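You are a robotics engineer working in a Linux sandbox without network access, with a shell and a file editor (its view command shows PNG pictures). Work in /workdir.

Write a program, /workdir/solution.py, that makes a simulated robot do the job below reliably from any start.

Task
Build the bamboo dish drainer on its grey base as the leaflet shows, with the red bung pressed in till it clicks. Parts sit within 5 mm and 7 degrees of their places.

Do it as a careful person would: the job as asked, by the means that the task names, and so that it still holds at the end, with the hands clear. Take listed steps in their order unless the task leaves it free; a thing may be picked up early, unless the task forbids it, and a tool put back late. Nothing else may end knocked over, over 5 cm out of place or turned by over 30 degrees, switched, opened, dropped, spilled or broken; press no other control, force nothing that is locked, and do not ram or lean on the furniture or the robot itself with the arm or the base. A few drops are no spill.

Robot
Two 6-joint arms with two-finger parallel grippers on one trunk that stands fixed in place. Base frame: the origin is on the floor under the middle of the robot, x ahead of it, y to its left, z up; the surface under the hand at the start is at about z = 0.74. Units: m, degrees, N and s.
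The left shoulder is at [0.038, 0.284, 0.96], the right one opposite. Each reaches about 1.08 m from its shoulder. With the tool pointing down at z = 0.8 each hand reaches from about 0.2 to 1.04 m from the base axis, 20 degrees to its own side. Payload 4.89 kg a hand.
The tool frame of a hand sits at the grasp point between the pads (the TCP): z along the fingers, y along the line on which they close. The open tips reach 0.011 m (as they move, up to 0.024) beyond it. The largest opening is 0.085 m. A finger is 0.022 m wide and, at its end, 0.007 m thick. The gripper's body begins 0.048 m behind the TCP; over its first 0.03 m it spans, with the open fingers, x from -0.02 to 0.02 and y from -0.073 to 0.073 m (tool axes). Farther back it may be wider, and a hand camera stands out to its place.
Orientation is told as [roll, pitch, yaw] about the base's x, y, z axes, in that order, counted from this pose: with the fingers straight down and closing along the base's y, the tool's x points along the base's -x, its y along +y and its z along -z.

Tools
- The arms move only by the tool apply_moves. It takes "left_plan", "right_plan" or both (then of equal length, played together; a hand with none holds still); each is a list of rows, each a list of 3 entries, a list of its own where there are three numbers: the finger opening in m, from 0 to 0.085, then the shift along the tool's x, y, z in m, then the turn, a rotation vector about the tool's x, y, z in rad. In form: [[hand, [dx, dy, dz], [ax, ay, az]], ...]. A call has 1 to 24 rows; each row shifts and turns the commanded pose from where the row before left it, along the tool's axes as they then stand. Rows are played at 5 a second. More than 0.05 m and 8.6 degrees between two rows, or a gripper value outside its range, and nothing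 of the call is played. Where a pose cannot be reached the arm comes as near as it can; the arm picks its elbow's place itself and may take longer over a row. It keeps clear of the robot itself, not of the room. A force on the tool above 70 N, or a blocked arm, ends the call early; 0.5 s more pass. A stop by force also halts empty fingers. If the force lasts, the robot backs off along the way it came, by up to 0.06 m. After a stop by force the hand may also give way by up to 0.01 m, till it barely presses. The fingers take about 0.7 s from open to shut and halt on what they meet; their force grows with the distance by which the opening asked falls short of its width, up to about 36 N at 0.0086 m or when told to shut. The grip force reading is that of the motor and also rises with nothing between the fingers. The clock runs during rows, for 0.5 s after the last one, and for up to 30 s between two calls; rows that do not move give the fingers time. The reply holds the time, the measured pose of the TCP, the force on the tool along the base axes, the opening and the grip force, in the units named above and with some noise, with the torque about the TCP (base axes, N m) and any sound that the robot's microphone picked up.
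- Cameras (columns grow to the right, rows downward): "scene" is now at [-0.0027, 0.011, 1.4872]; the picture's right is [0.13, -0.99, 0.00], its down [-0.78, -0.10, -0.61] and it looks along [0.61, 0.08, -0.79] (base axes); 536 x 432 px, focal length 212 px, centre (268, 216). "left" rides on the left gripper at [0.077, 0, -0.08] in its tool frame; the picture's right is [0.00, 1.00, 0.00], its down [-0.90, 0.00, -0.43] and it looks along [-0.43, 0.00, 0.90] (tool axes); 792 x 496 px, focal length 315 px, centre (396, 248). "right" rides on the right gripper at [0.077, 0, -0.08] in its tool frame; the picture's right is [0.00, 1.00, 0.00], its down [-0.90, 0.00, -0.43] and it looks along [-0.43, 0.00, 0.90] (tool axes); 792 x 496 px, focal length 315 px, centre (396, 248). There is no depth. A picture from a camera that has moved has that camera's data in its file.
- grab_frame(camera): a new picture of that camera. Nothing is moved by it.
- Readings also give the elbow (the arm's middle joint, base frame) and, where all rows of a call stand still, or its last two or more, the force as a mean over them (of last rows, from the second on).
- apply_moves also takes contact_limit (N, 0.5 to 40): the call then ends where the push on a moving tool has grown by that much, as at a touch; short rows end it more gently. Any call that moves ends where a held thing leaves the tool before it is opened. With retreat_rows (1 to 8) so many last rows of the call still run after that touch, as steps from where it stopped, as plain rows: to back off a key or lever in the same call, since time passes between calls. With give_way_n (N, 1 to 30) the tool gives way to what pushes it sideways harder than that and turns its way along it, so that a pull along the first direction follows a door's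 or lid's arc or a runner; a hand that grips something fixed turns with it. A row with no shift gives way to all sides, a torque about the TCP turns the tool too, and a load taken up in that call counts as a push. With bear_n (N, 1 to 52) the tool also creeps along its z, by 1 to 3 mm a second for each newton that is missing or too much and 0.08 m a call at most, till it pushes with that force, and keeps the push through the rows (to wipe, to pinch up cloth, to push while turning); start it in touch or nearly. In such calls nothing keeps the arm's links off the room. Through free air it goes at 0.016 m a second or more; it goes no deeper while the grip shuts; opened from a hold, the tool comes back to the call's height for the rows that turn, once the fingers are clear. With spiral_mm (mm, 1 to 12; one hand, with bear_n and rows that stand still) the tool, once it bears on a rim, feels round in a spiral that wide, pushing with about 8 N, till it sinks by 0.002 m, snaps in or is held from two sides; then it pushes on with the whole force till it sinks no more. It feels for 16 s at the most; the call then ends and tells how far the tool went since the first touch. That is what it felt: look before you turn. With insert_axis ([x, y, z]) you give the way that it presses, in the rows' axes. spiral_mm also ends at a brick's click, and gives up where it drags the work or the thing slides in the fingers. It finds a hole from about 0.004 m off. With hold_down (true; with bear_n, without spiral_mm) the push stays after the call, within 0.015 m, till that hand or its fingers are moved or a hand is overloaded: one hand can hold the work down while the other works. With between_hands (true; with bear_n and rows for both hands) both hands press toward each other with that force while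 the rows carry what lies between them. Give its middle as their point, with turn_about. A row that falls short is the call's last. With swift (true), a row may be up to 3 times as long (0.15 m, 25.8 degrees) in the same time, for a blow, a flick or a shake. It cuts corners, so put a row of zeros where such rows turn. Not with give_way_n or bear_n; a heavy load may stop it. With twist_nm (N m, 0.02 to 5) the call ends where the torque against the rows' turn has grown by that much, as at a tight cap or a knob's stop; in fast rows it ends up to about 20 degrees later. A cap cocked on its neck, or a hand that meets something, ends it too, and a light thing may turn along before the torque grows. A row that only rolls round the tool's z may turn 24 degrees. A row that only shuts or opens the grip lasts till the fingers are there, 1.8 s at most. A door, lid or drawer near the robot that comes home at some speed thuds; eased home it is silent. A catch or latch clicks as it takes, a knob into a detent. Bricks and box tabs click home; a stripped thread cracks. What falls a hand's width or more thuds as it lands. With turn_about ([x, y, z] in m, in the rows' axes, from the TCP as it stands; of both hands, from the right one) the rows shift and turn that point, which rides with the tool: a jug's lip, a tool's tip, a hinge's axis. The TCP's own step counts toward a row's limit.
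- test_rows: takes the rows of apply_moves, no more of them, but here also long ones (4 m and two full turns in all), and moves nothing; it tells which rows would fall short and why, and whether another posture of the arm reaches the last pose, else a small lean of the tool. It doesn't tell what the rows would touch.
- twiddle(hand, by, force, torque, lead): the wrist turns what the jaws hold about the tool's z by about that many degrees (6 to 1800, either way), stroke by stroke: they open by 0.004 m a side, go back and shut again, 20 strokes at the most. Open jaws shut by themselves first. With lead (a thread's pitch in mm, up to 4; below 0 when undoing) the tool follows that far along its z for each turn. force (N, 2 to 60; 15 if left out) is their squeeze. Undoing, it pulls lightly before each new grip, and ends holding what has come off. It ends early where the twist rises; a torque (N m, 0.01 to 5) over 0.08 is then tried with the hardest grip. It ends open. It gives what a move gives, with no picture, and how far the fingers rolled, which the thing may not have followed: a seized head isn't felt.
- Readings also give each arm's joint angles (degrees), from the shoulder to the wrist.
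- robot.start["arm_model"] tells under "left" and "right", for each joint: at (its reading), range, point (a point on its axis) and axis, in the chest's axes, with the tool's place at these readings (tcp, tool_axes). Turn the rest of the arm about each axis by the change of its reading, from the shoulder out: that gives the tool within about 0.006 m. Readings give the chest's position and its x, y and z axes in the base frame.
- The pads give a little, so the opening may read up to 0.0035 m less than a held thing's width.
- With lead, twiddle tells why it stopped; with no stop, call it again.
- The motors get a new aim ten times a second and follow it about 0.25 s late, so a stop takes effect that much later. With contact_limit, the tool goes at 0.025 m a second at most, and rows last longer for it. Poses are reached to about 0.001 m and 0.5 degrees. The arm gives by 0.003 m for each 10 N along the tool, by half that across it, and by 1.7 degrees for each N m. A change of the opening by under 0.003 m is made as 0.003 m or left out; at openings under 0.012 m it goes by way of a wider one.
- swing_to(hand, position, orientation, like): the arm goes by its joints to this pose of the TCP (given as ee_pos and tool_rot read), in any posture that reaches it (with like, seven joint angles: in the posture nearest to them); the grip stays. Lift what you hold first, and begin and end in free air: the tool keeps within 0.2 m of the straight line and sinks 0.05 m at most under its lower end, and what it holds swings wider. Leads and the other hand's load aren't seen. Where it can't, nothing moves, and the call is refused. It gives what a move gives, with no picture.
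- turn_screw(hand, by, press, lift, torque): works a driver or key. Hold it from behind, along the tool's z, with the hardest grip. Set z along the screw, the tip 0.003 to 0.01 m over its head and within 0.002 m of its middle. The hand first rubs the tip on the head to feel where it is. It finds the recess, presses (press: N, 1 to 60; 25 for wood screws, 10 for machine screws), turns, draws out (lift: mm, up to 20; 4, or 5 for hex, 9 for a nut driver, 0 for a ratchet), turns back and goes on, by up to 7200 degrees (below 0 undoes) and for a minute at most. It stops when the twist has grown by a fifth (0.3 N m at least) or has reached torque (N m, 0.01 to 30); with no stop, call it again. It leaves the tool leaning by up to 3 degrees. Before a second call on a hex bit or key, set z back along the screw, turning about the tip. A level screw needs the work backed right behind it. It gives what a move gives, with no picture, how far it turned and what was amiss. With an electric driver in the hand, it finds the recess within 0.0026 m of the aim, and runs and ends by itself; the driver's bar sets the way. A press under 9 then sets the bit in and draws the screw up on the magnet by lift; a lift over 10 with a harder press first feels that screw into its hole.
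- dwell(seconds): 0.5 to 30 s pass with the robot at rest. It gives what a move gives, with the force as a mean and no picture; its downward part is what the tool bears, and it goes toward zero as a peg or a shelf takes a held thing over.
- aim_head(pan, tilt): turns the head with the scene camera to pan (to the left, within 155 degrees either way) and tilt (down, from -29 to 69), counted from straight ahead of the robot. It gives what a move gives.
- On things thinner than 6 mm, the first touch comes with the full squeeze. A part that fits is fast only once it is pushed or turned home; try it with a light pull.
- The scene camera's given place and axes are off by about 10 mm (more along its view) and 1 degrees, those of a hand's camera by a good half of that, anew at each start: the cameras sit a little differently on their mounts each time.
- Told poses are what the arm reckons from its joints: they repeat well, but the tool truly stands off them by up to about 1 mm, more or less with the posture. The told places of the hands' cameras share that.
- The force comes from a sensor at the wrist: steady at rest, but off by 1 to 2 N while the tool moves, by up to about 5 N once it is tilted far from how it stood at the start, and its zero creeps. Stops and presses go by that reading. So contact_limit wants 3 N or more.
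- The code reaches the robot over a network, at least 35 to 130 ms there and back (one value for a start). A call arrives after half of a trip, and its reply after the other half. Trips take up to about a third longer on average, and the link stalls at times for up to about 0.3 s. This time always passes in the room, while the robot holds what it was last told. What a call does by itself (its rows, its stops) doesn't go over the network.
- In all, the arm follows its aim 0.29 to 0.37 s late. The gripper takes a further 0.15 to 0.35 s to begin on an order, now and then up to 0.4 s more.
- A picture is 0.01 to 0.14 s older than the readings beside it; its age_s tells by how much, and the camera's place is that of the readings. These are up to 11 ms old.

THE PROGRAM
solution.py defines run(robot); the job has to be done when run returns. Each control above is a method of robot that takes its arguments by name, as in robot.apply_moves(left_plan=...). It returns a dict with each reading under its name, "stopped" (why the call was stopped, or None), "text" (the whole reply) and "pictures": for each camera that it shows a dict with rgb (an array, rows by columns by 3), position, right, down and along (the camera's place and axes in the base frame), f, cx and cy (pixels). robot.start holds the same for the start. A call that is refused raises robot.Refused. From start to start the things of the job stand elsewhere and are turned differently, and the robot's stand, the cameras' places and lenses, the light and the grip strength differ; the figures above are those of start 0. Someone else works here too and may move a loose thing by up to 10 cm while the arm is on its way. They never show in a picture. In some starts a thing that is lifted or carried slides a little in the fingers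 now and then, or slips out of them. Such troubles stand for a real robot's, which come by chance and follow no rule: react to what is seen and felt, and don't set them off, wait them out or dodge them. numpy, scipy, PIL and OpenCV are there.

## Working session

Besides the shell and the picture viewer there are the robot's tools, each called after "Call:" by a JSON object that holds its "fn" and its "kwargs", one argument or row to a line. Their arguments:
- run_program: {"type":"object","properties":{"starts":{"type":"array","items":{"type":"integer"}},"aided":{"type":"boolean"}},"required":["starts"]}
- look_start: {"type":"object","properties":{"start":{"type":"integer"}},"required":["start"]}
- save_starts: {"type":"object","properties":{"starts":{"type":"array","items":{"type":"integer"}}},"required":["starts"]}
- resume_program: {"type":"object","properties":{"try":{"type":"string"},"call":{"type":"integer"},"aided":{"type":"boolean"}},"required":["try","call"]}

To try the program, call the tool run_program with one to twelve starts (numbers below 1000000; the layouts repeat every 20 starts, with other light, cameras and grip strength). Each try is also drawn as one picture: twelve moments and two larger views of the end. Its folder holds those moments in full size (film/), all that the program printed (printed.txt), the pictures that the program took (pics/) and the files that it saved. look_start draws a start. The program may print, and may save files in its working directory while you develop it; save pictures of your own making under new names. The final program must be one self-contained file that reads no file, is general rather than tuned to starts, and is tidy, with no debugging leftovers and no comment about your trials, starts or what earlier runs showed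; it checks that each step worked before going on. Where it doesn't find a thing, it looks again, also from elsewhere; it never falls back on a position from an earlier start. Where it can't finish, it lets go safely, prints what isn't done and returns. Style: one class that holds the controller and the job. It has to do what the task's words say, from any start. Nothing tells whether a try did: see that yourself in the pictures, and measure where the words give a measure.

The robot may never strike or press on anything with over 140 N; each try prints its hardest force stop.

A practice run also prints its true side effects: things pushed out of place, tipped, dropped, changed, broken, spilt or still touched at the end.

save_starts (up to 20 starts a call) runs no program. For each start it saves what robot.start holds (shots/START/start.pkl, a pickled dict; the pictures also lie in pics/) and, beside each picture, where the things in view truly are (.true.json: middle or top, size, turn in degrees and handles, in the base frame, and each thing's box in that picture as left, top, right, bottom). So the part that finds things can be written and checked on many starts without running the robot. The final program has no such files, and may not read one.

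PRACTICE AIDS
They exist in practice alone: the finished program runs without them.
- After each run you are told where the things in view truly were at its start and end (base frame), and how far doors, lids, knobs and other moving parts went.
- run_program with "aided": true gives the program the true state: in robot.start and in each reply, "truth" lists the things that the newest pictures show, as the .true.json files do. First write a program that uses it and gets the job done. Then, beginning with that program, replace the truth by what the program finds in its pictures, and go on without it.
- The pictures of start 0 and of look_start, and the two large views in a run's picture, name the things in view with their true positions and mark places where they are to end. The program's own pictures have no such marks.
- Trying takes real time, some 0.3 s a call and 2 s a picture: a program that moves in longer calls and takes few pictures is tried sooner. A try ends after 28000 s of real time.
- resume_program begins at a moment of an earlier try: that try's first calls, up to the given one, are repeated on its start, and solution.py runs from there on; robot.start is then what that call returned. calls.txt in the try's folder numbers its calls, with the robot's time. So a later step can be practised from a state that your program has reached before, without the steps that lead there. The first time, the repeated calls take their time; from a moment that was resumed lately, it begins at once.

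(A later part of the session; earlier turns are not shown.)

```bash
cd /workdir; cat src/e_job.py
```

```text
# ---------------------------------------------------------------- the job

PARKED = {"left": (0.36, 0.33, 1.10), "right": (0.36, -0.40, 1.10)}
SETTLED = np.array([1.5 * MM, 1.5 * MM, 0.4 * MM, 0.3 * DEG, 0.3 * DEG, 1 * DEG])
NUDGED = np.array([5 * MM, 5 * MM, 1.5 * MM, 1 * DEG, 1 * DEG, 3 * DEG])
GRIPPED = np.array([1 * MM, 0.3 * MM, 1 * MM, 0.3 * DEG, 1 * DEG, 0.3 * DEG])
SLID = np.array([4 * MM, 0.3 * MM, 7 * MM, 0.3 * DEG, 5 * DEG, 0.3 * DEG])
MARGINS = (7 * MM, 4 * MM, 2.5 * MM)
SLACKS = ((0, 0), (0, 4), (-12, 0), (12, 0), (-12, 4), (12, 4), (-24, 1.5), (24, 1.5))
REACHED = np.repeat([3.5 * MM, 1.5 * DEG], 3)
TRUST = np.repeat([0.3, 0.12], 3)
HOME = 2.2 * MM
OFFSETS = np.mgrid[-3:3:25j, -3:3:25j, 0:1].reshape(3, -1).T * MM
CATCH = np.exp(-np.square(OFFSETS - OFFSETS[:, None]).sum(2) / (0.9 * MM) ** 2)


DBG = []


class Mishap(Exception):
    """A step did not work; the text tells what was noticed."""


class Thing:
    def __init__(self, shape, pose):
        self.shape, self.pose = shape, pose

    @property
    def centre(self):
        return self.pose[:3, 3]

    def points(self, spacing=0.005):
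        return carry_points(self.pose, self.shape.skin(spacing))


class DrainerBuilder:
    """Moves one hand at a time, and keeps track of where everything on the bench is."""

    def __init__(self, robot):
        self.robot, self.readings = robot, robot.start
        self.aims = {hand: self.tool(hand) for hand in HANDS}
        self.openings = dict.fromkeys(HANDS, FULL_OPEN)
        self.told = {hand: invert(self.tool(hand)) @ camera_pose(robot.start["pictures"][hand]) for hand in HANDS}
        self.mounts = {hand: mount.copy() for hand, mount in self.told.items()}
        self.hand, self.parked = "left", set()
        self.tray, self.bench, self.things, self.held = None, None, [], None
        self.leads, self.whim = [], 0

    # ------------------------------------------------------------ moving

    def tool(self, hand=None):
        """The measured pose of a hand."""
        hand = hand or self.hand
        rot = Rotation.from_euler("xyz", self.readings[hand + "_tool_rot"], degrees=True).as_matrix()
        return make_pose(rot @ TOOL_DOWN, self.readings[hand + "_ee_pos"])

    @property
    def aim(self):
        return self.aims[self.hand]

    @property
    def gap(self):
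        return self.readings[self.hand + "_finger_gap"]

    @property
    def force(self):
        return np.array(self.readings[self.hand + "_force"])

    @property
    def clicked(self):
        return self.readings.get("heard") == "snap"

    def move(self, poses, rest=0, step=0.045, **options):
        """Takes the tool through the poses in straight lines; returns why it didn't get there, if so.

        Rows count from the commanded pose, which is reckoned along and drawn gently to the readings.
        """
        path = [self.aim]
        for pose in poses:
            start, offset = path[-1], pose_offset(pose, path[-1])
            count = int(max(np.linalg.norm(offset[:3]) / step, np.linalg.norm(offset[3:]) / 0.14)) + 1
            path += [nudged(start, offset * share) for share in np.arange(1, count + 1) / count]
        path += [path[-1]] * rest
        steps = [invert(before) @ after for before, after in zip(path, path[1:])]
        rows = [[float(self.openings[self.hand]), s[:3, 3].tolist(), turn_vector(s[:3, :3]).tolist()] for s in steps]
        self.parked.discard(self.hand)
        for first in range(0, len(rows), 24):
            self.readings = self.robot.apply_moves(**{self.hand + "_plan": rows[first:first + 24]}, **options)
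            if self.readings["stopped"]:
                break
        stopped, tool, aim = self.readings["stopped"], self.tool(), path[-1]
        if stopped:
            way = unit(aim[:3, 3] - path[-2][:3, 3])
            aim = shifted(aim, way * (way @ (tool - aim)[:3, 3]))
        error = pose_offset(tool, aim)
        reached = (abs(error) < REACHED).all()
        pressing = "contact_limit" in options and not stopped
        self.aims[self.hand] = nudged(aim, TRUST * error) if reached else aim if pressing else tool
        DBG.append(("err", error)) if not reached else 0
        if self.held and self.gap < self.held.grip.width - 0.005:
            name, self.held = self.held.shape.name, None
            self.leads.append(tool[:3, 3])
            raise Mishap(f"the {name} has left the fingers")
        return stopped or (None if reached else "the arm has fallen short of its aim")

    def glide(self, poses, **options):
        """A move that nothing should stop."""
        stopped = self.move(poses, **options)
        if stopped:
            self.leads.append(self.tool()[:3, 3])
            raise Mishap(stopped)

    def set_opening(self, opening):
        self.openings[self.hand] = min(opening, FULL_OPEN)
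        self.move([], rest=1)

    def obstacles(self, but=None):
        """Points on all that a hand must keep off."""
        points = np.vstack([carry_points(self.bench, FENCE)] + [t.points() for t in self.things if t is not but])
        return points[points[:, 2] > self.tray.centre[2] + 2 * MM]

    def level(self, points):
        """The height of the bench, or of what lies flat on it, under each point."""
        heights = np.full(len(points), self.bench[2, 3])
        for thing in self.things:
            if thing.shape in FLAT:
                over = (abs(carry_points(invert(thing.pose), points)) < thing.shape.high)[:, :2].all(1)
                heights += over * FLAT[thing.shape]
        return heights

    def arm_room(self, balls, points=None):
        """How far the arm is from the wall, the bench and the points."""
        room = np.minimum(ARM_LIMIT + self.bench[1, 3] - balls[..., 1], balls[..., 2] - self.bench[2, 3] - 0.06).min(-1)
        if points is None:
            return room
        high = points[points[:, 2] > balls[:, 2].min() - 0.08]
        return np.min(np.linalg.norm(high - balls[:, None], axis=2) - 0.06, initial=room)

    def hand_room(self, tool, hull, points):
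        """How far the hand is from the points and from what is under it."""
        corners = carry_points(tool, hull.corners)
        return min(hull.room(tool, points), (corners[:, 2] - self.level(corners)).min())

    def room(self, tool, hull, points):
        return min(self.hand_room(tool, hull, points), self.arm_room(arm_posture(self.hand, tool).balls, points))

    def hull(self, opening):
        """The hand on its way to an opening, with what it holds."""
        boxes = hand_boxes(self.gap) + hand_boxes(max(opening, self.gap))
        return Hull(boxes + self.load(np.eye(4)))

    def load(self, tool):
        """Boxes around the held thing."""
        return self.held.shape.boxes(tool @ self.held.pose) if self.held else []

    def route(self, target):
        """The lowest way across from above the hand to above the target that leaves room, or the roomiest."""
        hull, points = self.hull(self.openings[self.hand]), self.obstacles()
        across, options = sweep(self.hand, self.aim, target), []
        for tool in across[1:-1]:
            tool[1, 3] += 1.3 * min(self.arm_room(arm_posture(self.hand, tool).balls) - 0.01, 0)
        for height in np.arange(across[:, 2, 3].min(), self.bench[2, 3] + 0.42, 0.015):
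            across[:, 2, 3] = np.maximum(across[:, 2, 3], height)
            postures = arm_posture(self.hand, across)
            room = min(self.hand_room(tool, hull, points) for tool in across)
            if room > 2 * MM and (postures.span < 0.812).all():
                arm = min(self.arm_room(balls, points) for balls in postures.balls)
                options.append((room + min(arm - 0.006, 0) / 2 - height / 50, across.copy()))
                if room > 0.9 * AMPLE_ROOM and arm > 0.006:
                    break
        if not options:
            raise Mishap("there is no free way for the hand")
        return max(options, key=lambda option: option[0])[1]

    def travel(self, target, descend=True):
        """Up, across and down to the target, ending at rest."""
        across = self.route(target)
        up = [across[0]] * 2 if across[0][2, 3] > self.aim[2, 3] + MM else []
        down = [across[-1], target] if descend and across[-1][2, 3] > target[2, 3] + MM else []
        self.glide([*up, *across[1:], *down], rest=2)

    def park(self):
        if self.hand not in self.parked:
            self.travel(make_pose(TOOL_DOWN, PARKED[self.hand]))
            self.parked.add(self.hand)

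    def use(self, hand):
        """Makes this the working hand, with the other one out of its way."""
        self.hand = HANDS[1 - HANDS.index(hand)]
        self.park()
        self.hand = hand

    def hands_for(self, point):
        """Both hands, the one on that side of the tray first."""
        return HANDS if point[1] > self.tray.centre[1] + 0.1 else HANDS[::-1]

    # ------------------------------------------------------------ looking

    def look(self):
        """A picture by the working hand, which is at rest in free air."""
        picture = self.robot.grab_frame(camera=self.hand)["pictures"][self.hand]
        tool = camera_pose(picture) @ invert(self.told[self.hand])
        return View(picture, self.mounts[self.hand], self.hand, tool, self.gap)

    def look_around(self, middle, distance, openings=(FULL_OPEN,) * 3):
        """Pictures of a point from up to three sides."""
        mount, points, views = self.mounts[self.hand], self.obstacles(), []
        sight = mount[:3, :3] @ unit(np.array([0, -0.19, 1]))
        bearing = arm_posture(self.hand, make_pose(TOOL_DOWN, middle)).bearing
        for side, opening in zip((-1, 0, 1), (0, 0, 0) if self.held else openings):
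            for swing, slant in ((70, 20), (55, 30), (40, 40), (70, 5), (35, 20), (35, 0)):
                rot = turn((bearing + side * swing * DEG) * EZ) @ TOOL_DOWN
                rot = rot @ turn((np.arctan2(-sight[0], sight[2]) - slant * DEG) * EY)
                tool = make_pose(rot, middle - rot @ (distance * sight + mount[:3, 3]))
                if arm_posture(self.hand, tool).possible and self.room(tool, self.hull(opening), points) > 0.018:
                    self.openings[self.hand] = opening
                    self.travel(tool)
                    views.append(self.look())
                    break
        return views

    def looks(self, views, but=None):
        """The views, each with the boxes that may hide a thing in it."""
        others = [b for t in self.things if t is not but for b in t.shape.boxes(t.pose)]
        return [(view, view.hand_boxes + others + self.load(view.tool)) for view in views]

    def patch(self, middle, radius):
        """A grid of points around middle, on the bench or on what lies flat on it."""
        grid = np.mgrid[AREA_X[0]:AREA_X[1] + 0.03:0.005, AREA_Y[0]:AREA_Y[1]:0.005, 0:1].reshape(3, -1).T
        grid = carry_points(self.bench, grid)
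        grid = grid[np.linalg.norm((grid - middle)[:, :2], axis=1) < radius]
        grid[:, 2] = self.level(grid)
        return grid

    def find_tray(self):
        """Finds the tray roughly with the head's camera, turning the head if need be."""
        region = np.mgrid[0.3:0.95:0.01, -0.4:0.5:0.01, 0:1].reshape(3, -1).T + BENCH_HEIGHT * EZ
        picture = self.robot.start["pictures"]["scene"]
        for pan in (0, 15, -15, None):
            view = View(picture, camera_pose(picture))
            guesses = guess_poses(TRAY, [(view, view.masked(view.colours((0.6, 0), make_pose(pos=(0.6, 0, BENCH_HEIGHT)))["grey"], []))], region, 2)
            if guesses and guesses[0][1] > 0.8:
                pose = guesses[0][0]
                self.tray = Thing(TRAY, make_pose(turn(wrap(2 * heading(pose)) / 2 * EZ), (*pose[:2, 3], BENCH_HEIGHT)))
                self.things, self.bench = [self.tray], self.tray.pose
                return
            if pan is not None:
                self.readings = self.robot.aim_head(pan=pan, tilt=50)
                picture = self.robot.grab_frame(camera="scene")["pictures"]["scene"]
        raise Mishap("the base is nowhere to be seen")

    def calibrate_cameras(self):
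        """Finds how each camera sits on its hand, and with that the tray's true place."""
        views = []
        for hand in HANDS[::-1]:
            self.use(hand)
            mount = self.mounts[hand]
            own = self.look_around(self.tray.centre, 0.29, (FULL_OPEN, 0.05, 0.025))
            pads = seek_pose(PadShape(own[0].gap), np.eye(4), [(own[0], (), own[0].tool)],
                             np.repeat([8 * MM, 0.3 * DEG], 3), 20000)
            mount[:] = invert(pads.pose) @ mount
            spread = np.array([0.012, 0.012, MM, 0.001, 0.001, 0.03])
            fits = [seek_pose(TRAY, self.tray.pose @ twin, self.looks(own[1:2], self.tray), spread, 6000)
                    for twin in TRAY.twins]
            self.tray.pose = calibrate(own, max(fits, key=lambda fit: fit.share).pose)
            views += own
        self.bench = self.tray.pose = calibrate(views, self.tray.pose)
        if min(fit_pose(TRAY, self.tray.pose, [look], SETTLED).share for look in self.looks(views, self.tray)) < 0.5:
            raise Mishap("the pictures of the base don't agree")

    def at_rest(self, thing):
        """Its pose, put right in height and tilt if it plainly stands on its seat or on level ground."""
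        pose, shape = thing.pose, thing.shape
        up = np.sign(pose[2, 2]) * pose[:3, 2]
        if shape in FLAT or angle_between(up, EZ) > 3 * DEG:
            return pose
        if self.on_tray(thing):
            height = self.tray.centre[2] + next(place for place in PLACES if place.shape is shape).pose[2, 3]
        else:
            height = self.level(thing.centre[None])[0] - shape.low[2]
        if abs(height - pose[2, 3]) > 3.5 * MM:
            return pose
        return make_pose(turn_between(up, EZ) @ pose[:3, :3], (*pose[:2, 3], height))

    def review(self, views, middle, radius):
        """Measures the things around middle anew, and forgets those that are no longer there."""
        for thing in list(self.things):
            shape = thing.shape
            if np.linalg.norm((thing.points() - middle)[:, :2], axis=1).min() > radius:
                continue
            if shape.colour == "green" and len(views) < 2:
                continue
            looks = self.looks(views, thing)
            fit = fit_pose(shape, thing.pose, looks, SETTLED * freedom(shape), self.at_rest(thing))
            if fit.count >= 30 and fit.share < 0.6:
                wider = seek_pose(shape, thing.pose, looks, NUDGED * freedom(shape))
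                fit = wider if wider.share > fit.share + 0.15 else fit
            DBG.append(("review", shape.name, fit.share, fit.count, pose_offset(fit.pose, thing.pose)))
            if fit.count >= 30 and fit.share >= 0.45:
                self.relocate(thing, fit.pose)
            elif fit.count >= 40 and thing is not self.tray:
                self.things.remove(thing)
                self.leads.append(thing.centre)
            elif fit.count >= 150 and fit.share < 0.3:
                self.leads.append(thing.centre)

    def relocate(self, thing, pose):
        """Gives a thing a new pose; what is on the tray goes with the tray."""
        change = pose @ invert(thing.pose)
        for rider in list(filter(self.on_tray, self.things)) if thing is self.tray else [thing]:
            rider.pose = change @ rider.pose

    def on_tray(self, thing):
        return (abs(carry_points(invert(self.tray.pose), thing.centre)) < TRAY.high)[:2].all()

    def missing(self, shape):
        return STOCK[shape] - sum(thing.shape is shape for thing in self.things + [self.held] if thing)

    def survey(self, middle, distance=0.45):
        """Looks the bench over around middle, and adds what it finds there to the known things."""
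        middle = np.r_[middle[:2], self.tray.centre[2]]
        self.use(self.hand if self.held else self.hands_for(middle)[0])
        views = self.look_around(middle, distance)
        colours = [view.colours(middle, self.bench) for view in views]
        self.follow_tray(views, colours)
        self.review(views, middle, 0.45 * distance)
        for shapes in ((RACK, MAT), (RAIL, FOOT), (POST, PEG), (CUP, BUNG)):
            misses = 0
            while views and misses < 2:
                misses += not self.discover(shapes, views, colours, middle, 0.65 * distance)

    def follow_tray(self, views, colours):
        """Finds the tray anew if the views don't show it where it was."""
        fit = fit_pose(TRAY, self.tray.pose, self.looks(views, self.tray), SETTLED * freedom(TRAY))
        if fit.count < 300 or fit.share > 0.5:
            return
        ballots = [(view, view.masked(votes["grey"], [])) for view, votes in zip(views, colours)]
        region = self.patch(self.tray.centre, 0.15) * (1, 1, 0) + self.bench[2, 3] * EZ
        for pose, _ in guess_poses(TRAY, ballots, region, 2):
            found = seek_pose(TRAY, TRAY.aligned(pose, self.tray.pose), [(view, view.hand_boxes) for view in views],
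                              NUDGED * freedom(TRAY), 6000)
            DBG.append(("follow", fit.share, found.share, found.count, pose_offset(found.pose, self.tray.pose)))
            if found.share > max(0.4, fit.share + 0.1):
                return self.relocate(self.tray, found.pose)

    def discover(self, shapes, views, colours, middle, radius):
        """Adds the things of these shapes that the views show and that aren't known yet; tells whether any."""
        known = [b for t in self.things if t.shape not in FLAT for b in t.shape.boxes(t.pose)]
        looks, fits, count, wanted = self.looks(views), [], len(self.things), sum(map(self.missing, shapes))
        for shape in filter(self.missing, shapes):
            ballots = [(view, view.masked(votes[shape.colour], known + self.load(view.tool)))
                       for view, votes in zip(views, colours)]
            fits += [(shape, fit_pose(shape, self.tray.pose @ place.pose, looks, SETTLED))
                     for place in self.open_places() if place.shape is shape]
            for pose, score in guess_poses(shape, ballots, self.patch(middle, radius), wanted + 3):
                for half_turn in range(1 if shape is PEG or shape.is_round and abs(pose[2, 2]) > 0.95 else 2):
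                    start = make_pose(turn(half_turn * np.pi * EZ) @ pose[:3, :3], pose[:3, 3])
                    fits.append((shape, seek_pose(shape, start, looks, NUDGED * freedom(shape), 1000)))
        for shape, fit in sorted(fits, key=lambda f: -f[1].proof):
            if self.missing(shape) and fit.share > 0.45 and not self.overlaps(Thing(shape, fit.pose)):
                again = seek_pose(shape, fit.pose, self.looks(views), NUDGED * freedom(shape) * (1, 1, 2, 2, 2, 1), 6000)
                fit = max(fit, again, key=lambda f: f.proof)
                if fit.proof > 35 and not self.overlaps(Thing(shape, fit.pose)):
                    self.things.append(Thing(shape, self.at_rest(Thing(shape, fit.pose))))
                    DBG.append((shape.name, fit.share, fit.count, fit.pose, views[0].hand))
        return len(self.things) > count

    def overlaps(self, thing):
        """Whether a thing would be in the bench or in another thing."""
        points = thing.points()
        return points[:, 2].min() < self.bench[2, 3] - 3.5 * MM or any(
            other.shape.contains(carry_points(invert(other.pose), points), 1.5 * MM).mean() > 0.25
            for other in self.things if (other.shape in FLAT) == (thing.shape in FLAT))

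    def find_everything(self):
        """Surveys wherever something was amiss, and then the whole bench, till nothing is missing."""
        leads, self.leads = self.leads, []
        if leads:
            self.survey(np.mean(leads[-1:], 0), 0.36)
        for x, y in ((-0.04, 0.38), (-0.04, -0.37), (-0.03, 0), (0.04, -0.3), (-0.12, -0.45), (-0.1, 0.45)):
            if any(self.missing(shape) for shape in STOCK):
                self.survey(carry_points(self.bench, (x, y, 0)))
        self.leads = []
```

```bash
cd /workdir; cat src/f_plan.py src/g_work.py
```

```text
    # ------------------------------------------------------------ planning

    def occupant(self, place):
        """The thing that sits in a place, if any."""
        for thing in self.things:
            if thing.shape is place.shape:
                offset = pose_offset(thing.pose, thing.shape.aligned(self.tray.pose @ place.pose, thing.pose))
                if (np.linalg.norm(offset[:3]) < 4.5 * MM and abs(offset[2]) < 3 * MM
                        and np.linalg.norm(offset[3:]) < 6 * DEG):
                    return thing
        return None

    def seat(self, place):
        """Where a part has to go to fit the notches or the hole that take it, as they stand now."""
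        pose = self.tray.pose @ place.pose
        if place.shape not in JOINTS:
            return pose
        carrier, joints = JOINTS[place.shape]
        carriers = [self.occupant(other) for other in PLACES if other.shape is carrier]
        if not all(carriers):
            raise Mishap(f"a {carrier.name} is out of its place")
        points = np.vstack([carry_points(thing.pose, joints) for thing in carriers])
        points[:, 2] = pose[2, 3]
        across = abs((points - pose[:3, 3]) @ pose[:3, :3]) * (place.shape is not RAIL, 1, 0)
        points = points[across.max(1) < 0.012]
        way = unit(points[-1] - points[0]) if len(points) > 1 else pose[:3, 0]
        return make_pose(turn_between(pose[:3, 0], way * np.sign(way @ pose[:3, 0])) @ pose[:3, :3], points.mean(0))

    def stances(self, hand, poses, options):
        """For each grip of a thing in each pose: the tool's pose, and how awkward that is for the arm.

        The cost is infinite where the arm can't take that pose or rise from it.
        """
        tools = np.reshape(poses, (-1, 4, 4)) @ np.array([grip.tool for grip in options])[:, None]
        costs = np.full(tools.shape[:2], np.inf)
        for grip, row, cost in zip(options, tools, costs):
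            lean = angle_between(row[:, :3, 2], -EZ)
            lowest = (row[:, 2, :3] @ hand_hull(grip.width).corners.T).min(1) + row[:, 2, 3]
            keep = (lean < 68 * DEG) & (lowest > self.bench[2, 3] + MM)
            here, above = arm_posture(hand, row[keep]), arm_posture(hand, shifted(row[keep], 0.12 * EZ))
            room = self.arm_room(here.balls)
            strain = ((lean[keep] / (28 * DEG)) ** 2 + (here.roll / (130 * DEG)) ** 4
                      + np.maximum(above.span - 0.76, 0) / 0.02 + np.maximum(0.025 - room, 0) / 0.006)
            cost[keep] = np.where(here.possible & above.possible & (room > 0.006), strain, np.inf)
        return tools, costs + self.whim * RANDOM.random(costs.shape)

    def crowding(self, hand, tool, width, points):
        """What it costs to stand so near other things, and the best opening there."""
        shut = self.hand_room(tool, hand_hull(width), points)
        best = np.inf, FULL_OPEN
        if shut < MM or self.arm_room(arm_posture(hand, tool).balls, points) < 0.006:
            return best
        for rank, margin in enumerate(MARGINS):
            opening = round(width + 2 * margin, 4)
            room = min(shut, self.hand_room(tool, hand_hull(opening), points))
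            if room > MM and 0.7 * rank < best[0]:
                best = min(best, (0.7 * rank + 4 * max(1 - room / 0.007, 0) ** 2, opening))
        return best

    def plan(self, hand, thing, goals, options, goal_costs=0):
        """The easiest of the grips in options for bringing a thing to one of the goal poses, or None.

        Stances are checked for room only once they are the easiest ones left.
        """
        if thing.shape.is_round and thing is not self.held:
            thing.pose = thing.pose @ make_pose(turn(np.arctan2(thing.pose[2, 1], thing.pose[2, 0]) * EZ))
        starts = [thing.pose] if thing is self.held else thing.pose @ thing.shape.twins
        if thing is not self.held:
            options = list(itertools.compress(options, self.stances(hand, starts, options)[1].min(1) < np.inf))
        if not options:
            return None
        points = self.obstacles(thing)
        tools, costs = zip(*(self.stances(hand, poses, options) for poses in (starts, goals)))
        costs[0][:] = 0 if thing is self.held else costs[0] + [[grip.cost] for grip in options]
        costs[1][:] += goal_costs
        near = [points[cKDTree(np.array(poses)[:, :2, 3]).query(points[:, :2])[0] < 0.3] for poses in (starts, goals)]
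        totals, openings, best = costs[0].min(1) + costs[1].min(1), {}, SimpleNamespace(cost=np.inf)
        while totals.min() < best.cost - len(openings) / 500 and len(openings) < 6000:
            row = totals.argmin()
            columns = [cost[row].argmin() for cost in costs]
            for end, column in enumerate(columns):
                if (end, row, column) not in openings and (end or thing is not self.held):
                    cost, openings[end, row, column] = self.crowding(
                        hand, tools[end][row, column], options[row].width, near[end])
                    costs[end][row, column] += cost
                    if cost == np.inf:
                        break
            totals[row] = costs[0][row].min() + costs[1][row].min()
            cost = costs[0][row, columns[0]] + costs[1][row, columns[1]]
            if cost < best.cost:
                best = SimpleNamespace(
                    cost=cost, hand=hand, thing=thing, grip=options[row], twin=thing.shape.twins[columns[0]],
                    goal=goals[columns[1]], choice=columns[1], place=None,
                    openings=[openings.get((end, row, columns[end])) for end in (0, 1)])
        return best if best.cost < np.inf else None

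    def easiest(self, things, goals, options, goal_costs=0):
        """The first plan for one of the things that is easy, or else the easiest, or None."""
        plans = []
        for thing in things:
            for hand in [self.hand] if self.held else self.hands_for(thing.centre):
                plan = self.plan(hand, thing, goals, options, goal_costs)
                if plan:
                    plan.cost += hand != self.hand
                    plans.append(plan)
                    if plan.cost < 2.5:
                        return plan
        return min(plans, key=lambda plan: plan.cost, default=None)

    def clearings(self, thing, rest):
        """Spots well away from all else where a thing could rest so, as poses on the ground, and their costs.

        A rail can also be laid across the feet, which leaves room for a finger under it.
        """
        shape, (x, y) = thing.shape, np.mgrid[AREA_X[0]:AREA_X[1]:42j, AREA_Y[0]:AREA_Y[1]:120j]
        grid = carry_points(self.bench, np.dstack([x, y, 0 * x]))
        spots = grid[1:-1, 1:-1].reshape(-1, 3)
        spots[:, 2] = self.level(spots)
        edges = [carry_points(t.pose, t.shape.edges[0]) if t.shape in FLAT else t.points()
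                 for t in self.things if t is not thing]
        tree = cKDTree(np.vstack(edges + [grid[0], grid[-1], grid[:, 0], grid[:, -1]])[:, :2])
        footprint = np.linspace(shape.low, shape.high, 9) * (EZ if shape.is_round else EX) @ rest.T
        aside = spots[:, 1] - self.tray.centre[1]
        found = []
        for rot in turn(np.outer(np.arange(0, 360, 15) * DEG, EZ)):
            room = tree.query((spots[:, None] + footprint @ rot.T)[..., :2])[0].min(1) - shape.high[1]
            cost = np.maximum(0.045 - room, 0) / 0.012 + 2 * abs(aside) + np.where(room < 0.008, np.inf, 0)
            for zone in (aside < -0.2, abs(aside) <= 0.2, aside > 0.2):
                spot = np.flatnonzero(zone)[cost[zone].argmin()]
                found.append((make_pose(rot, spots[spot]), cost[spot]))
        if shape is RAIL and all(self.occupant(place) for place in PLACES if place.shape is FOOT):
            found += [(pose, 2) for pose in self.tray.pose @ ACROSS_FEET @ RAIL.twins]
        return map(np.array, zip(*found))

    def outlook(self, shape, poses):
        """How awkward it will be to set a part in from each of these poses."""
        place = next(place for place in self.open_places() + PLACES if place.shape is shape)
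        options, best = firm_grips(shape), 20 + 8 * angle_between(poses[:, :3, 2], EZ)
        for hand in HANDS:
            taking = self.stances(hand, poses[:, None] @ shape.twins, options)[1].reshape(len(options), len(poses), -1)
            setting = self.stances(hand, self.tray.pose @ place.pose @ shape.twins, options)[1]
            best = np.minimum(best, (taking.min(2).T + setting.min(1) + [grip.cost for grip in options]).min(1))
        return best

    def plan_staging(self, thing, options):
        """A plan that puts a thing down so that it is as easy as can be to set in from there, or None.

        It may be let go some degrees askew or some mm high, and then rights itself.
        """
        shape, found = thing.shape, []
        for rest in shape.rests[shape in (PEG, POST):]:
            grounds, costs = self.clearings(thing, rest)
            resting = grounds @ shape.on_ground(rest)
            costs = costs + self.outlook(shape, resting)
            for (tilt, drop), flip in itertools.product(SLACKS, (np.eye(4), make_pose(turn(np.pi * EZ)))):
                pose = shifted(shape.on_ground(turn(tilt * DEG * shape.tipping_axis) @ rest), drop * MM * EZ)
                if abs(tilt) < 15 or rest is shape.rests[0]:
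                    found.append((grounds @ pose @ flip, costs + (abs(tilt) / 10 + drop / 4) ** 2, resting))
        goals, costs, resting = (np.concatenate(column) for column in zip(*found))
        plan = self.easiest([thing], goals, options, costs)
        if plan:
            plan.resting = resting[plan.choice]
        return plan

    def plan_filling(self, place):
        """A plan that sets a part into the place, or else one that brings a part nearer to that."""
        shape, seated = place.shape, [self.occupant(other) for other in PLACES]
        loose = sorted((t for t in self.things if t.shape is shape and t not in seated), key=lambda t: t.centre[0])
        loose = [thing for thing in loose if self.on_tray(thing)] or loose
        if not loose:
            raise Mishap(f"no {shape.name} is to be found")
        plan = self.easiest(loose, self.seat(place) @ shape.twins, firm_grips(shape))
        if plan:
            plan.place = place
            return plan
        for thing in loose:
            plan = self.plan_staging(thing, grips(shape))
            if plan:
                return plan
        raise Mishap(f"there is no way to grip a {shape.name}")

    def plan_riddance(self, place):
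        """A plan that sets the held thing into the place, or else one that puts it down."""
        held = self.held
        options = [SimpleNamespace(tool=invert(held.pose), width=held.grip.width, cost=0)]
        if place and place.shape is held.shape and held.grip.firm:
            plan = self.easiest([held], self.seat(place) @ held.shape.twins, options)
            if plan:
                plan.place = place
                return plan
        plan = self.plan_staging(held, options)
        if not plan:
            raise Mishap(f"there is nowhere to put the {held.shape.name}")
        return plan

    # ------------------------------------------------------------ picking and placing

    def above(self, tool, thing):
        """The tool's pose, drawn back till the fingers are clear of the thing."""
        rise = thing.points()[:, 2].max() - tool[2, 3] + 0.04
        return shifted(tool, np.clip(rise, 0.03, 0.12) * way_out(tool))

    def pick(self, plan):
        thing, grip = plan.thing, plan.grip
        self.use(plan.hand)
        self.openings[self.hand] = plan.openings[0]
        self.travel(self.above(thing.pose @ plan.twin @ grip.tool, thing))
        self.review([self.look()], thing.centre, 0.04)
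        if thing not in self.things:
            raise Mishap(f"the {thing.shape.name} is no longer where it was")
        tool = thing.pose @ plan.twin @ grip.tool
        self.glide([self.above(tool, thing), tool], contact_limit=6)
        self.set_opening(0)
        if not -3.5 * MM < self.gap - grip.width < 2.5 * MM:
            self.leads.append(thing.centre)
            self.set_opening(plan.openings[0])
            raise Mishap(f"the fingers have missed the {thing.shape.name}")
        self.things.remove(thing)
        miss = carry_points(invert(self.tool()), tool[:3, 3]) * (1, 0, 1)
        self.held, thing.grip, thing.pose = thing, grip, shifted(invert(grip.tool), miss)
        self.glide([shifted(self.aim, 0.02 * EZ)], contact_limit=15)

    def check_grip(self, view):
        """Measures how the held thing sits in the fingers."""
        held, looks = self.held, [(view, view.hand_boxes, view.tool)]
        fit = fit_pose(held.shape, held.pose, looks, GRIPPED)
        if fit.share < 0.85:
            slid = seek_pose(held.shape, held.pose, looks, SLID, 6000)
            fit = slid if slid.share > fit.share + 0.06 else fit
        DBG.append(("grip", held.shape.name, fit.share, fit.count, pose_offset(fit.pose, held.pose)))
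        if fit.share > 0.4:
            held.pose = fit.pose

    def tool_for(self, goal):
        """The pose of the tool, near its present one, that puts the held thing at the goal."""
        return self.held.shape.aligned(goal, self.aim @ self.held.pose) @ invert(self.held.pose)

    def press(self, seated, force, way=(), beyond=2 * MM):
        """Follows the way, then pushes straight down with about that force at most.

        Returns how far the tool stays above the pose seated.
        """
        start = way[-1] if way else self.aim
        drop = start[2, 3] - seated[2, 3] + beyond
        stroke = [shifted(start, -share ** 1.5 * drop * EZ) for share in np.arange(1, 13) / 12]
        self.move([*way, *stroke], contact_limit=force)
        DBG.append(("press", force, pose_offset(self.tool(), seated), self.readings[self.hand + "_force"], self.readings.get("heard", ""), self.readings["stopped"]))
        return self.tool()[2, 3] - seated[2, 3]

    def tap_in(self, place, chances, doubt):
        """Taps the held part down where the way in is likeliest, till it sinks home; tells whether it did.

        chances, one for each of OFFSETS, fall around each miss and rise on the side to which a rim's
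        chamfer pushes. The rim may be higher than thought by doubt.
        """
        seated, unloaded = self.tool_for(self.seat(place)), self.force
        for _ in range(5):
            offset = OFFSETS[(CATCH @ chances).argmax()]
            start = shifted(seated, offset + (place.depth + 2.5 * MM + doubt) * EZ)
            level = shifted(self.aim, max(start[2, 3] - self.aim[2, 3], 0) * EZ)
            DBG.append(("aim", offset))
            height = self.press(seated, 7, [level, shifted(start, (level - start)[2, 3] * EZ), start, start])
            if HOME < height < place.depth + MM + doubt:
                height = self.press(seated, 10, beyond=3 * MM)
            if place.shape is BUNG and height < place.depth - 0.3 * MM + doubt and not self.clicked:
                height = self.press(seated, 32, beyond=0.011)
            if self.clicked or height < (0 if place.shape is BUNG else HOME):
                return True
            miss, push = (OFFSETS - (self.tool() - seated)[:3, 3])[:, :2], (self.force - unloaded)[:2]
            if np.linalg.norm(push) > 1.8 and height < place.depth + MM:
                chances *= np.exp(np.clip(miss @ unit(push) / (0.6 * MM), -2, 1))
            else:
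                chances *= 1 - 0.9 * np.exp(-(np.linalg.norm(miss, axis=1) / (0.75 * MM)) ** 4)
        self.glide([shifted(self.aim, (place.depth + 0.008 - height) * EZ)], rest=2, step=0.005)
        return False

    def line_up(self, place):
        """Measures the held part and its seat, and again from over the seat if that is further off than thought."""
        for _ in range(3):
            view = self.look()
            self.check_grip(view)
            self.review([view], self.seat(place)[:3, 3], 0.11 if place.shape is RAIL else 0.03)
            if self.leads:
                raise Mishap(f"things have moved around the place of the {place.name}")
            seated = self.tool_for(self.seat(place))
            offset = pose_offset(seated, view.tool)
            if np.linalg.norm(offset[:2]) < 3 * MM and np.linalg.norm(offset[3:]) < 2 * DEG:
                return
            self.glide([shifted(seated, max(-offset[2], place.depth + 0.015) * EZ)], rest=2, step=0.01)

    def set_in(self, plan):
        place = plan.place
        self.travel(shifted(plan.goal @ invert(self.held.pose), (place.depth + 0.022) * EZ))
        chances = 1 / (1 + dot(OFFSETS, OFFSETS) / (1.3 * MM) ** 2) ** 2
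        for attempt in range(4):
            self.line_up(place)
            if self.tap_in(place, chances, attempt * 0.7 * MM):
                self.let_go(plan.openings[1], self.seat(place))
                if not self.occupant(place):
                    raise Mishap(f"the {place.name} doesn't sit in its place")
                return
        raise Mishap(f"the {place.name} doesn't go in")

    def set_down(self, plan):
        """Puts the held thing down at a clearing."""
        self.travel(shifted(plan.goal @ invert(self.held.pose), 0.025 * EZ))
        self.check_grip(self.look())
        tool = self.tool_for(plan.goal)
        self.press(tool, 3, [shifted(tool, 0.006 * EZ)], MM)
        self.let_go(plan.openings[1], plan.resting)

    def let_go(self, opening, expected):
        """Opens the fingers, draws the hand back and looks where the thing has come to rest."""
        thing, self.held = self.held, None
        thing.pose = thing.shape.aligned(expected, self.tool() @ thing.pose)
        self.things.append(thing)
        if self.aim[2, 3] < self.tool()[2, 3] - 2 * MM:
            self.move([self.tool()])
        self.set_opening(opening)
        self.glide([self.above(self.aim, thing)], rest=2, step=0.012)
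        self.review([self.look()], thing.centre, 0.03)

    # ------------------------------------------------------------ the whole job

    def fill(self, place, anew):
        """Takes one step toward filling a place. A held thing is put down if it isn't for there, or if anew."""
        if self.held:
            plan = self.plan_riddance(None if anew else place)
        else:
            plan = self.plan_filling(place)
        DBG.append(("plan", plan))
        if not self.held:
            self.pick(plan)
        (self.set_in if plan.place else self.set_down)(plan)

    def back_off(self):
        """Draws the hand back from where something went amiss."""
        with contextlib.suppress(Mishap):
            self.move([shifted(self.aim, 0.05 * way_out(self.aim))], rest=2, step=0.012)
        if self.held:
            self.check_grip(self.look())

    def open_places(self):
        return [place for place in PLACES if not self.occupant(place)]

    def build(self):
        self.find_tray()
        self.calibrate_cameras()
        tries, troubled, inspected = dict.fromkeys([place.name for place in PLACES], 0), True, False
        troubles = 0
        while not (inspected and not self.open_places()) and troubles < 8:
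            try:
                if troubled or self.leads:
                    self.find_everything()
                    troubled = False
                if not self.open_places():
                    self.survey(self.tray.centre, 0.4)
                    inspected = True
                    continue
                place, inspected = self.open_places()[0], False
                tries[place.name] += 1
                if tries[place.name] > 7:
                    break
                self.whim = tries[place.name] - 1
                self.fill(place, anew=tries[place.name] % 3 == 0)
            except Mishap as mishap:
                print("Trouble:", mishap)
                DBG.append(("TROUBLE", str(mishap)))
                troubled, troubles = True, troubles + 1
                self.back_off()
        self.use(self.hand)
        self.park()
        print("Not done:", [place.name for place in self.open_places()])
```

```bash
cd /workdir; cat tools/dbg.sh tools/ov.py tools/calls.py tools/pp.py tools/zoom.py; ls runs; grep -n "far post" runs/011_start12/dbg.txt; sed -n '/far post/,$p' runs/011_start12/dbg.txt | cut -c1-220 | head -90
```

```text
#!/bin/bash
# usage: dbg.sh run from to
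awk -v a=${2:-0} -v b=${3:-99999} '$1>=a && $1<=b' /workdir/runs/$1/dbg.txt | sed -e 's/stopped in row \([0-9]*\).*changed by.*/STOP\1/' -e 's/  */ /g' -e 's/\[ /[/g' | cut -c1-170
# ov.py run:call ... : overlay of the held thing, or of the last thing let go
exec(open('/workdir/tools/lib.py').read())
ims=[]; LL={}
for a in sys.argv[1:]:
    r,n=a.split(':'); r=r.replace('s','_start'); L=LL.setdefault(r,None) or readlog('runs/'+r); LL[r]=L; job,v=jobat(L,int(n))
    if job.held: t=job.held; lk=[(v,v.hand_boxes,v.tool)]; f=fit_pose(t.shape,t.pose,lk,GRIPPED); it=[(t.shape,f.pose,v.hand_boxes,v.tool)]
    else: t=job.things[-1]; lk=job.looks([v],t); f=fit_pose(t.shape,t.pose,lk,SETTLED*freedom(t.shape),job.at_rest(t)); it=[(t.shape,f.pose,lk[0][1],np.eye(4))]
    im=draw(v,it,s=3,pad=25); k=min(1,520/im.shape[0],500/im.shape[1])
    ims.append(label(np.ascontiguousarray(cv2.resize(im,None,fx=k,fy=k,interpolation=cv2.INTER_AREA)),a[1:]+' %.2f'%f.support))
cv2.imwrite('v/b.png',tile(ims,1600))
import sys
exec(open('/workdir/tools/lib.py').read())
L=readlog('/workdir/runs/'+sys.argv[1])
for n in range(int(sys.argv[2]),min(int(sys.argv[3])+1,len(L))):
    name,kw,rep=L[n]
    if name=='grab_frame': print(n,'pic',kw['camera'],list(rep['pictures'].values())[0].get('age_s')); continue
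    h='left' if 'left_plan' in kw else 'right'
    rows=kw.get(h+'_plan',[])
    print(n,rep['time_s'],h[0],len(rows),'o%.0f'%(rows[0][0]*1000) if rows else name,{k:v for k,v in kw.items() if 'plan' not in k} or '',np.array(rep[h+'_ee_pos'])*1000,rep[h+'_tool_rot'],rep[h+'_force'],rep[h+'_wrist_torque'],'g%.1f'%(rep[h+'_finger_gap']*1000),rep[h+'_grip_force'],(rep['stopped'] or '')[:18],{k:v for k,v in rep.items() if 'sound' in k or 'hear' in k} or '')
# usage: pp.py run call... : shows the pictures taken at these calls (with optional crop)
import sys,pickle,cv2,numpy as np
exec(open('/workdir/tools/lib.py').read())
L=readlog('/workdir/runs/'+sys.argv[1]); ims=[]
for a in sys.argv[2:]:
    n=int(a)
    while L[n][0]!='grab_frame': n-=1
    p=list(decode(L[n][2])['pictures'].values())[0]
    ims.append(label(np.ascontiguousarray(np.asarray(p['rgb'])[::-1,::-1,::-1]),n))
cv2.imwrite('/workdir/v/pp.png',tile(ims,1584))
# zoom.py run x,y,z(mm base) size(mm) calls...
exec(open('/workdir/tools/lib.py').read())
L=readlog('/workdir/runs/'+sys.argv[1]); P=np.array(eval(sys.argv[2]))*MM; S=float(sys.argv[3])*MM; ims=[]
cand=[n for n in range(len(L)) if L[n][0]=='grab_frame'] if len(sys.argv)<5 else list(map(int,sys.argv[4:]))
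out=[]
for n in cand:
    p=list(L[n][2]['pictures'].values())[0]; c=campose(p); l=carry_points(invert(c),P)
    if l[2]<.02: continue
    uv=l[:2]/l[2]*p['f']+[p['cx'],p['cy']]
    if not (20<uv[0]<770 and 20<uv[1]<480): continue
    out.append((l[2],n,uv,p))
if len(sys.argv)<5: print([(n,round(z*1000)) for z,n,_,_ in sorted(out,key=lambda o:o[0])][:60]); sys.exit()
for z,n,uv,p in out:
    rgb=cv2.imdecode(p['rgb'],1); k=520/(S/z*p['f'])
    M=np.array([[-k,0,260+k*uv[0]],[0,-k,260+k*uv[1]]])
    im=cv2.warpAffine(rgb,M,(520,520),flags=cv2.INTER_CUBIC)[...,::-1]
    lo,hi=np.percentile(im,[1,99]); im=np.clip((im.astype(float)-lo)/(hi-lo),0,1)**.75*255
    ims.append(label(np.ascontiguousarray(im.astype('u1')),'%d %.0f'%(n,z*1000)))
cv2.imwrite('/workdir/v/pp.png',tile(ims,1560))
002_start1
003_start0
004_start0
005_start0
006_start0
007_start0
007_start3
008_start1
008_start12
008_start15
008_start16
008_start17
008_start18
008_start19
008_start2
008_start4
008_start7
009_start19
009_start2
009_start4
010_start19
010_start2
010_start4
010_start5
011_start0
011_start1
011_start12
011_start14
011_start17
011_start6
011_start7
011_start9
231: 242  512.1 plan far post right  c0.6 w17 open [31, 31] at [ 753.65 -287.04  822.87] | lean 15 roll   -4 | lean 15 roll  -12
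 242  512.1 plan far post right  c0.6 w17 open [31, 31] at [ 753.65 -287.04  822.87] | lean 15 roll   -4 | lean 15 roll  -12
 244  517.2 review post 0.99 102 [ 0.38 -0.06 -0.02 -0.3  -0.5   0.  ]
 249  527.5 grip post 0.96 120 [ 0.15  0.1   0.37 -0.08  0.24  0.02]
 249  527.5 review base 0.88 576 [ 0.19 -0.34 -0.   -0.   -0.   -0.  ]
 249  527.5 review foot 1.00 97 [-0.6   0.55 -0.05  0.01 -0.15  0.05]
 249  527.5 review rail 1.00 214 [ 0.22 -0.19 -0.06 -0.09 -0.01 -0.09]
 249  527.5 review peg 0.84 95 [ 0.03 -0.07  0.04 -0.39 -0.08 -0.  ]
 249  527.5 aim [0. 0. 0.]
 250  531.4 press 7 [ 0.09 -0.27 15.3  -0.13  0.07  0.03] [0.2, 1.2, 1.0]  stopped in row 12 (right hand): the force on the tool changed by as much as was asked; the commanded pose now lies on the row's line, as far alon
 251  533.5 press 10 [ 0.49 -0.07 15.3  -0.07 -0.12  0.03] [0.4, 0.9, 1.6]  stopped in row 8 (right hand): the force on the tool changed by as much as was asked; the commanded pose now lies on the row's line, as far alon
 251  533.5 aim [-0.5  0.   0. ]
 252  536.5 press 7 [-0.11  0.03 15.3  -0.05 -0.22  0.03] [0.7, 0.9, 1.0]  stopped in row 12 (right hand): the force on the tool changed by as much as was asked; the commanded pose now lies on the row's line, as far alon
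 253  538.5 press 10 [-0.51  0.23 15.   -0.05 -0.22  0.03] [0.4, 1.0, 1.9]  stopped in row 7 (right hand): the force on the tool changed by as much as was asked; the commanded pose now lies on the row's line, as far alon
 253  538.5 aim [-0.25 -0.75  0.  ]
 254  541.6 press 7 [-0.41 -0.67 15.   -0.05 -0.22  0.03] [0.3, 1.0, 1.6]  stopped in row 12 (right hand): the force on the tool changed by as much as was asked; the commanded pose now lies on the row's line, as far alon
 255  543.6 press 10 [-0.81 -0.47 14.9  -0.14 -0.24  0.01] [0.3, 1.5, 1.5]  stopped in row 7 (right hand): the force on the tool changed by as much as was asked; the commanded pose now lies on the row's line, as far alon
 255  543.6 aim [0.25 1.   0.  ]
 256  546.7 press 7 [-0.31  0.83 14.9  -0.05 -0.22  0.03] [0.6, 1.2, 1.0]  stopped in row 12 (right hand): the force on the tool changed by as much as was asked; the commanded pose now lies on the row's line, as far alon
 257  548.8 press 10 [-0.01  1.03 14.9  -0.05 -0.22  0.03] [0.8, 1.0, 1.3]  stopped in row 7 (right hand): the force on the tool changed by as much as was asked; the commanded pose now lies on the row's line, as far alon
 257  548.8 aim [ 0.25 -1.    0.  ]
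 258  551.8 press 7 [-0.31 -1.57 15.   -0.05 -0.22  0.03] [0.6, 1.4, 0.8]  stopped in row 12 (right hand): the force on the tool changed by as much as was asked; the commanded pose now lies on the row's line, as far alon
 259  553.8 press 10 [-0.71 -1.57 15.1  -0.15  0.17  0.03] [0.4, 1.2, 1.2]  stopped in row 7 (right hand): the force on the tool changed by as much as was asked; the commanded pose now lies on the row's line, as far alon
 261  555.3 grip post 0.86 120 [ 0.59 -0.23 -0.2   0.19  0.98 -0.05]
 261  555.3 review base 0.89 569 [ 0.08  0.16 -0.   -0.   -0.    0.  ]
 261  555.3 review foot 0.99 97 [-0.22 -0.03  0.02  0.   -0.02  0.07]
 261  555.3 review rail 1.00 202 [-0.13  0.07  0.06  0.08 -0.01 -0.05]
 261  555.3 review peg 0.85 95 [-0.21  0.07 -0.    0.05  0.09 -0.  ]
 261  555.3 aim [ 0.5  -0.75  0.  ]
 262  558.5 press 7 [-0.14 -0.79 15.    0.03  0.2   0.03] [0.9, 1.2, 1.2]  stopped in row 12 (right hand): the force on the tool changed by as much as was asked; the commanded pose now lies on the row's line, as far alon
 263  560.6 press 10 [ 0.26 -0.49 14.9   0.06  0.1   0.03] [0.8, 0.8, 1.8]  stopped in row 8 (right hand): the force on the tool changed by as much as was asked; the commanded pose now lies on the row's line, as far alon
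 263  560.6 aim [1.25 0.5  0.  ]
 264  563.7 press 7 [ 1.36  0.61 15.1   0.03  0.2   0.03] [0.5, 1.4, 1.2]  stopped in row 12 (right hand): the force on the tool changed by as much as was asked; the commanded pose now lies on the row's line, as far alon
 265  565.7 press 10 [ 1.66  0.71 15.    0.06  0.1   0.03] [0.5, 1.0, 1.5]  stopped in row 7 (right hand): the force on the tool changed by as much as was asked; the commanded pose now lies on the row's line, as far alon
 265  565.7 aim [ 1. -1.  0.]
 266  568.7 press 7 [ 1.96 -1.19 15.    0.06  0.1   0.03] [0.7, 1.7, 1.6]  stopped in row 12 (right hand): the force on the tool changed by as much as was asked; the commanded pose now lies on the row's line, as far alon
 267  570.8 press 10 [ 2.16 -0.89 14.9   0.06  0.1   0.03] [0.7, 1.4, 1.8]  stopped in row 8 (right hand): the force on the tool changed by as much as was asked; the commanded pose now lies on the row's line, as far alon
 267  570.8 aim [-1.25  0.75  0.  ]
 268  573.8 press 7 [-1.24  0.41 14.9   0.06  0.1   0.03] [0.8, 1.3, 1.3]  stopped in row 12 (right hand): the force on the tool changed by as much as was asked; the commanded pose now lies on the row's line, as far alon
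 269  575.9 press 10 [-0.84  0.61 14.8   0.06  0.1   0.03] [0.6, 0.9, 1.8]  stopped in row 7 (right hand): the force on the tool changed by as much as was asked; the commanded pose now lies on the row's line, as far alon
 269  575.9 aim [ 0.75 -1.25  0.  ]
 270  578.9 press 7 [ 1.06 -0.99 14.9   0.06  0.1   0.03] [0.9, 1.7, 1.3]  stopped in row 12 (right hand): the force on the tool changed by as much as was asked; the commanded pose now lies on the row's line, as far alon
 271  581.0 press 10 [ 1.46 -0.79 14.8   0.06  0.1   0.03] [0.9, 1.4, 1.6]  stopped in row 7 (right hand): the force on the tool changed by as much as was asked; the commanded pose now lies on the row's line, as far alon
 273  582.5 grip post 0.85 120 [ 0.8  -0.07 -0.57  0.08  1.03 -0.03]
 273  582.5 review base 0.85 551 [-0.09 -0.24 -0.   -0.   -0.   -0.04]
 273  582.5 review foot 1.00 96 [-0.11  0.07 -0.   -0.    0.   -0.03]
 273  582.5 review rail 0.95 205 [-0.08  0.09 -0.08 -0.06  0.01 -0.03]
 273  582.5 review peg 0.81 95 [-0.2   0.03 -0.01  0.17  0.01  0.  ]
 273  582.5 aim [0.75 1.   0.  ]
 274  585.7 press 7 [ 0.9   1.15 15.   -0.19 -0.04  0.06] [0.8, 1.7, 1.0]  stopped in row 12 (right hand): the force on the tool changed by as much as was asked; the commanded pose now lies on the row's line, as far alon
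 275  588.0 press 10 [ 1.4   1.35 14.9  -0.19 -0.04  0.06] [1.1, 1.5, 1.6]  stopped in row 8 (right hand): the force on the tool changed by as much as was asked; the commanded pose now lies on the row's line, as far alon
 275  588.0 aim [ 0.5 -1.5  0. ]
 276  591.0 press 7 [ 0.7  -1.75 14.9  -0.19 -0.04  0.06] [0.8, 1.4, 1.2]  stopped in row 12 (right hand): the force on the tool changed by as much as was asked; the commanded pose now lies on the row's line, as far alon
 277  593.1 press 10 [ 0.9  -1.55 14.8  -0.19 -0.04  0.06] [0.4, 1.3, 1.8]  stopped in row 8 (right hand): the force on the tool changed by as much as was asked; the commanded pose now lies on the row's line, as far alon
 277  593.1 aim [-1.75  0.    0.  ]
 278  597.0 press 7 [-2.6  -0.05 -1.7   0.36  0.11  0.04] [-0.1, 1.4, 0.3]  None
 281  600.2 review base 0.86 560 [-0.01  0.05 -0.   -0.   -0.    0.04]
 281  600.2 review foot 1.00 95 [ 0.05  0.01  0.03 -0.   -0.    0.01]
 281  600.2 review rail 0.97 198 [ 0.41 -0.03  0.03 -0.01 -0.    0.2 ]
 281  600.2 review peg 0.84 95 [ 0.48 -0.08  0.04 -0.13  0.2  -0.  ]
 281  600.2 review post 0.74 100 [-0.87  0.68  0.07  0.23 -0.24 -0.  ]
 281  600.2 plan near post right  c0.0 w17 open [31, 31] at [ 759.55 -136.65  822.86] | lean  0 roll    7 | lean  0 roll    0
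 283  603.6 review post 1.00 100 [-0.16 -0.64  0.01 -0.09  0.56  0.  ]
 288  612.6 grip post 0.87 118 [ 0.16  0.02 -0.04 -0.07 -0.16 -0.  ]
 288  612.6 review base 0.82 722 [ 0.11  0.38 -0.   -0.    0.   -0.02]
 288  612.6 review foot 0.98 157 [-0.35 -0.15  0.02 -0.01  0.02  0.04]
 288  612.6 review rail 0.98 209 [-0.46  0.12  0.02 -0.15 -0.02 -0.04]
 288  612.6 review peg 0.78 95 [-0.53  0.5   0.02 -0.15  0.32 -0.  ]
 288  612.6 aim [0. 0. 0.]
 289  617.3 press 7 [ 0.14  0.17 -0.64 -0.17  0.05 -0.03] [-0.1, 0.4, 4.6]  None
 292  620.5 review base 0.82 750 [-0.07 -0.37 -0.   -0.    0.   -0.  ]
 292  620.5 review foot 0.99 156 [-0.02  0.    0.01 -0.   -0.02 -0.01]
 292  620.5 review rail 0.97 189 [-0.08 -0.18 -0.05  0.02  0.01 -0.08]
 292  620.5 review peg 0.78 94 [-0.23 -0.02  0.    0.17  0.14 -0.  ]
 292  620.5 review post 0.80 98 [ 0.21 -0.19  0.01  0.13 -0.28 -0.  ]
 292  620.5 plan cup right  c0.0 w56 open [70, 70] at [ 509.95 -309.3   795.86] | lean  0 roll   -5 | lean  0 roll   -6
 294  627.9 review cup 0.73 260 [-0.13 -0.   -0.28  0.15 -0.09  0.  ]
 299  637.9 grip cup 0.70 250 [ 0.05  0.12 -0.17 -0.14 -0.15 -0.  ]
 299  637.9 review base 0.52 314 [ 0.09  0.07  0.   -0.   -0.    0.02]
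 299  637.9 aim [0. 0. 0.]
 300  642.7 press 7 [-0.12  0.55  0.49  0.09 -0.17 -0.18] [-0.2, 1.1, 4.0]  None
 303  646.1 review base 0.70 240 [ 0.08  7.2  -0.    0.    0.    0.49]
 303  646.1 review cup 0.59 197 [-3.53 -8.03  0.64 -2.03  2.68  0.07]
 303  646.1 TROUBLE the cup doesn't sit in its place
 304  648.4 plan cup right  c0.3 w56 open [70, 70] at [707.5  -23.66 793.8 ] | lean  3 roll   14 | lean  0 roll  -81
 306  650.5 review base 0.56 441 [ 0.29 -0.84 -0.    0.    0.   -0.17]
 306  650.5 review cup 0.67 194 [ 1.09  0.8  -0.02  0.13 -1.3   0.02]
 311  661.7 grip cup 0.60 245 [-2.12  0.09  0.67 -0.31 -2.33 -0.01]
 311  661.7 review base 0.62 354 [-0.37 -6.36 -0.    0.    0.   -0.4 ]
 313  663.3 grip cup 0.61 245 [ 0.17  0.17 -0.24 -0.13 -0.01 -0.01]
 313  663.3 review base 0.68 345 [ 0.12  0.09  0.   -0.   -0.   -0.04]
```

```bash
cd /workdir; python3 tools/zoom.py 011_start12 "(720,-5,780)" 70 2>&1 | cut -c1-600; grep -n "post" runs/011_start12/printed.txt | head; tail -30 runs/011_start12/printed.txt | cut -c1-200; python3 tools/calls.py 011_start12 248 251
```

```text
[(90, 150), (86, 152), (55, 161), (48, 161), (216, 169), (220, 169), (227, 179), (231, 181), (313, 183), (311, 184), (317, 192), (299, 192), (238, 193), (36, 194), (242, 194), (303, 201), (197, 202), (183, 203), (40, 205), (306, 207), (273, 210), (261, 214), (14, 215), (211, 220), (281, 221), (249, 224), (122, 235), (126, 237), (129, 238), (5, 241), (157, 241), (233, 248), (143, 248), (283, 249), (222, 256), (288, 273), (292, 274), (12, 286), (323, 301), (3, 305), (10, 309), (77, 347), (321, 350), (319, 413), (25, 456), (75, 486), (27, 548), (16, 622)]
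Trouble: the foot has left the fingers
Trouble: the cup doesn't sit in its place
Not done: []
calls 324 t 686.6
248 527.5 r 20 o0  [717.2  62.4 948.1] [-0.1, -14.9, 15.1] [0.2, 1.0, 0.5] [-0.19, 0.05, 0.0] g16.8 33.7  
249 pic right 0.126
250 531.4 r 16 o0 {'contact_limit': 7} [717.4  61.6 925.5] [-0.1, -15.1, 15.1] [0.2, 1.2, 1.0] [-0.2, 0.01, -0.01] g16.8 33.8 stopped in row 12  
251 533.5 r 12 o0 {'contact_limit': 10} [717.8  61.8 925.5] [-0.1, -15.3, 15.1] [0.4, 0.9, 1.6] [-0.15, 0.02, -0.01] g16.8 33.8 stopped in row 8 ( 
```

```bash
cd /workdir; python3 tools/zoom.py 011_start12 "(720,62,785)" 70 249 261 273 281 288 292
```

```text
(no output)
```

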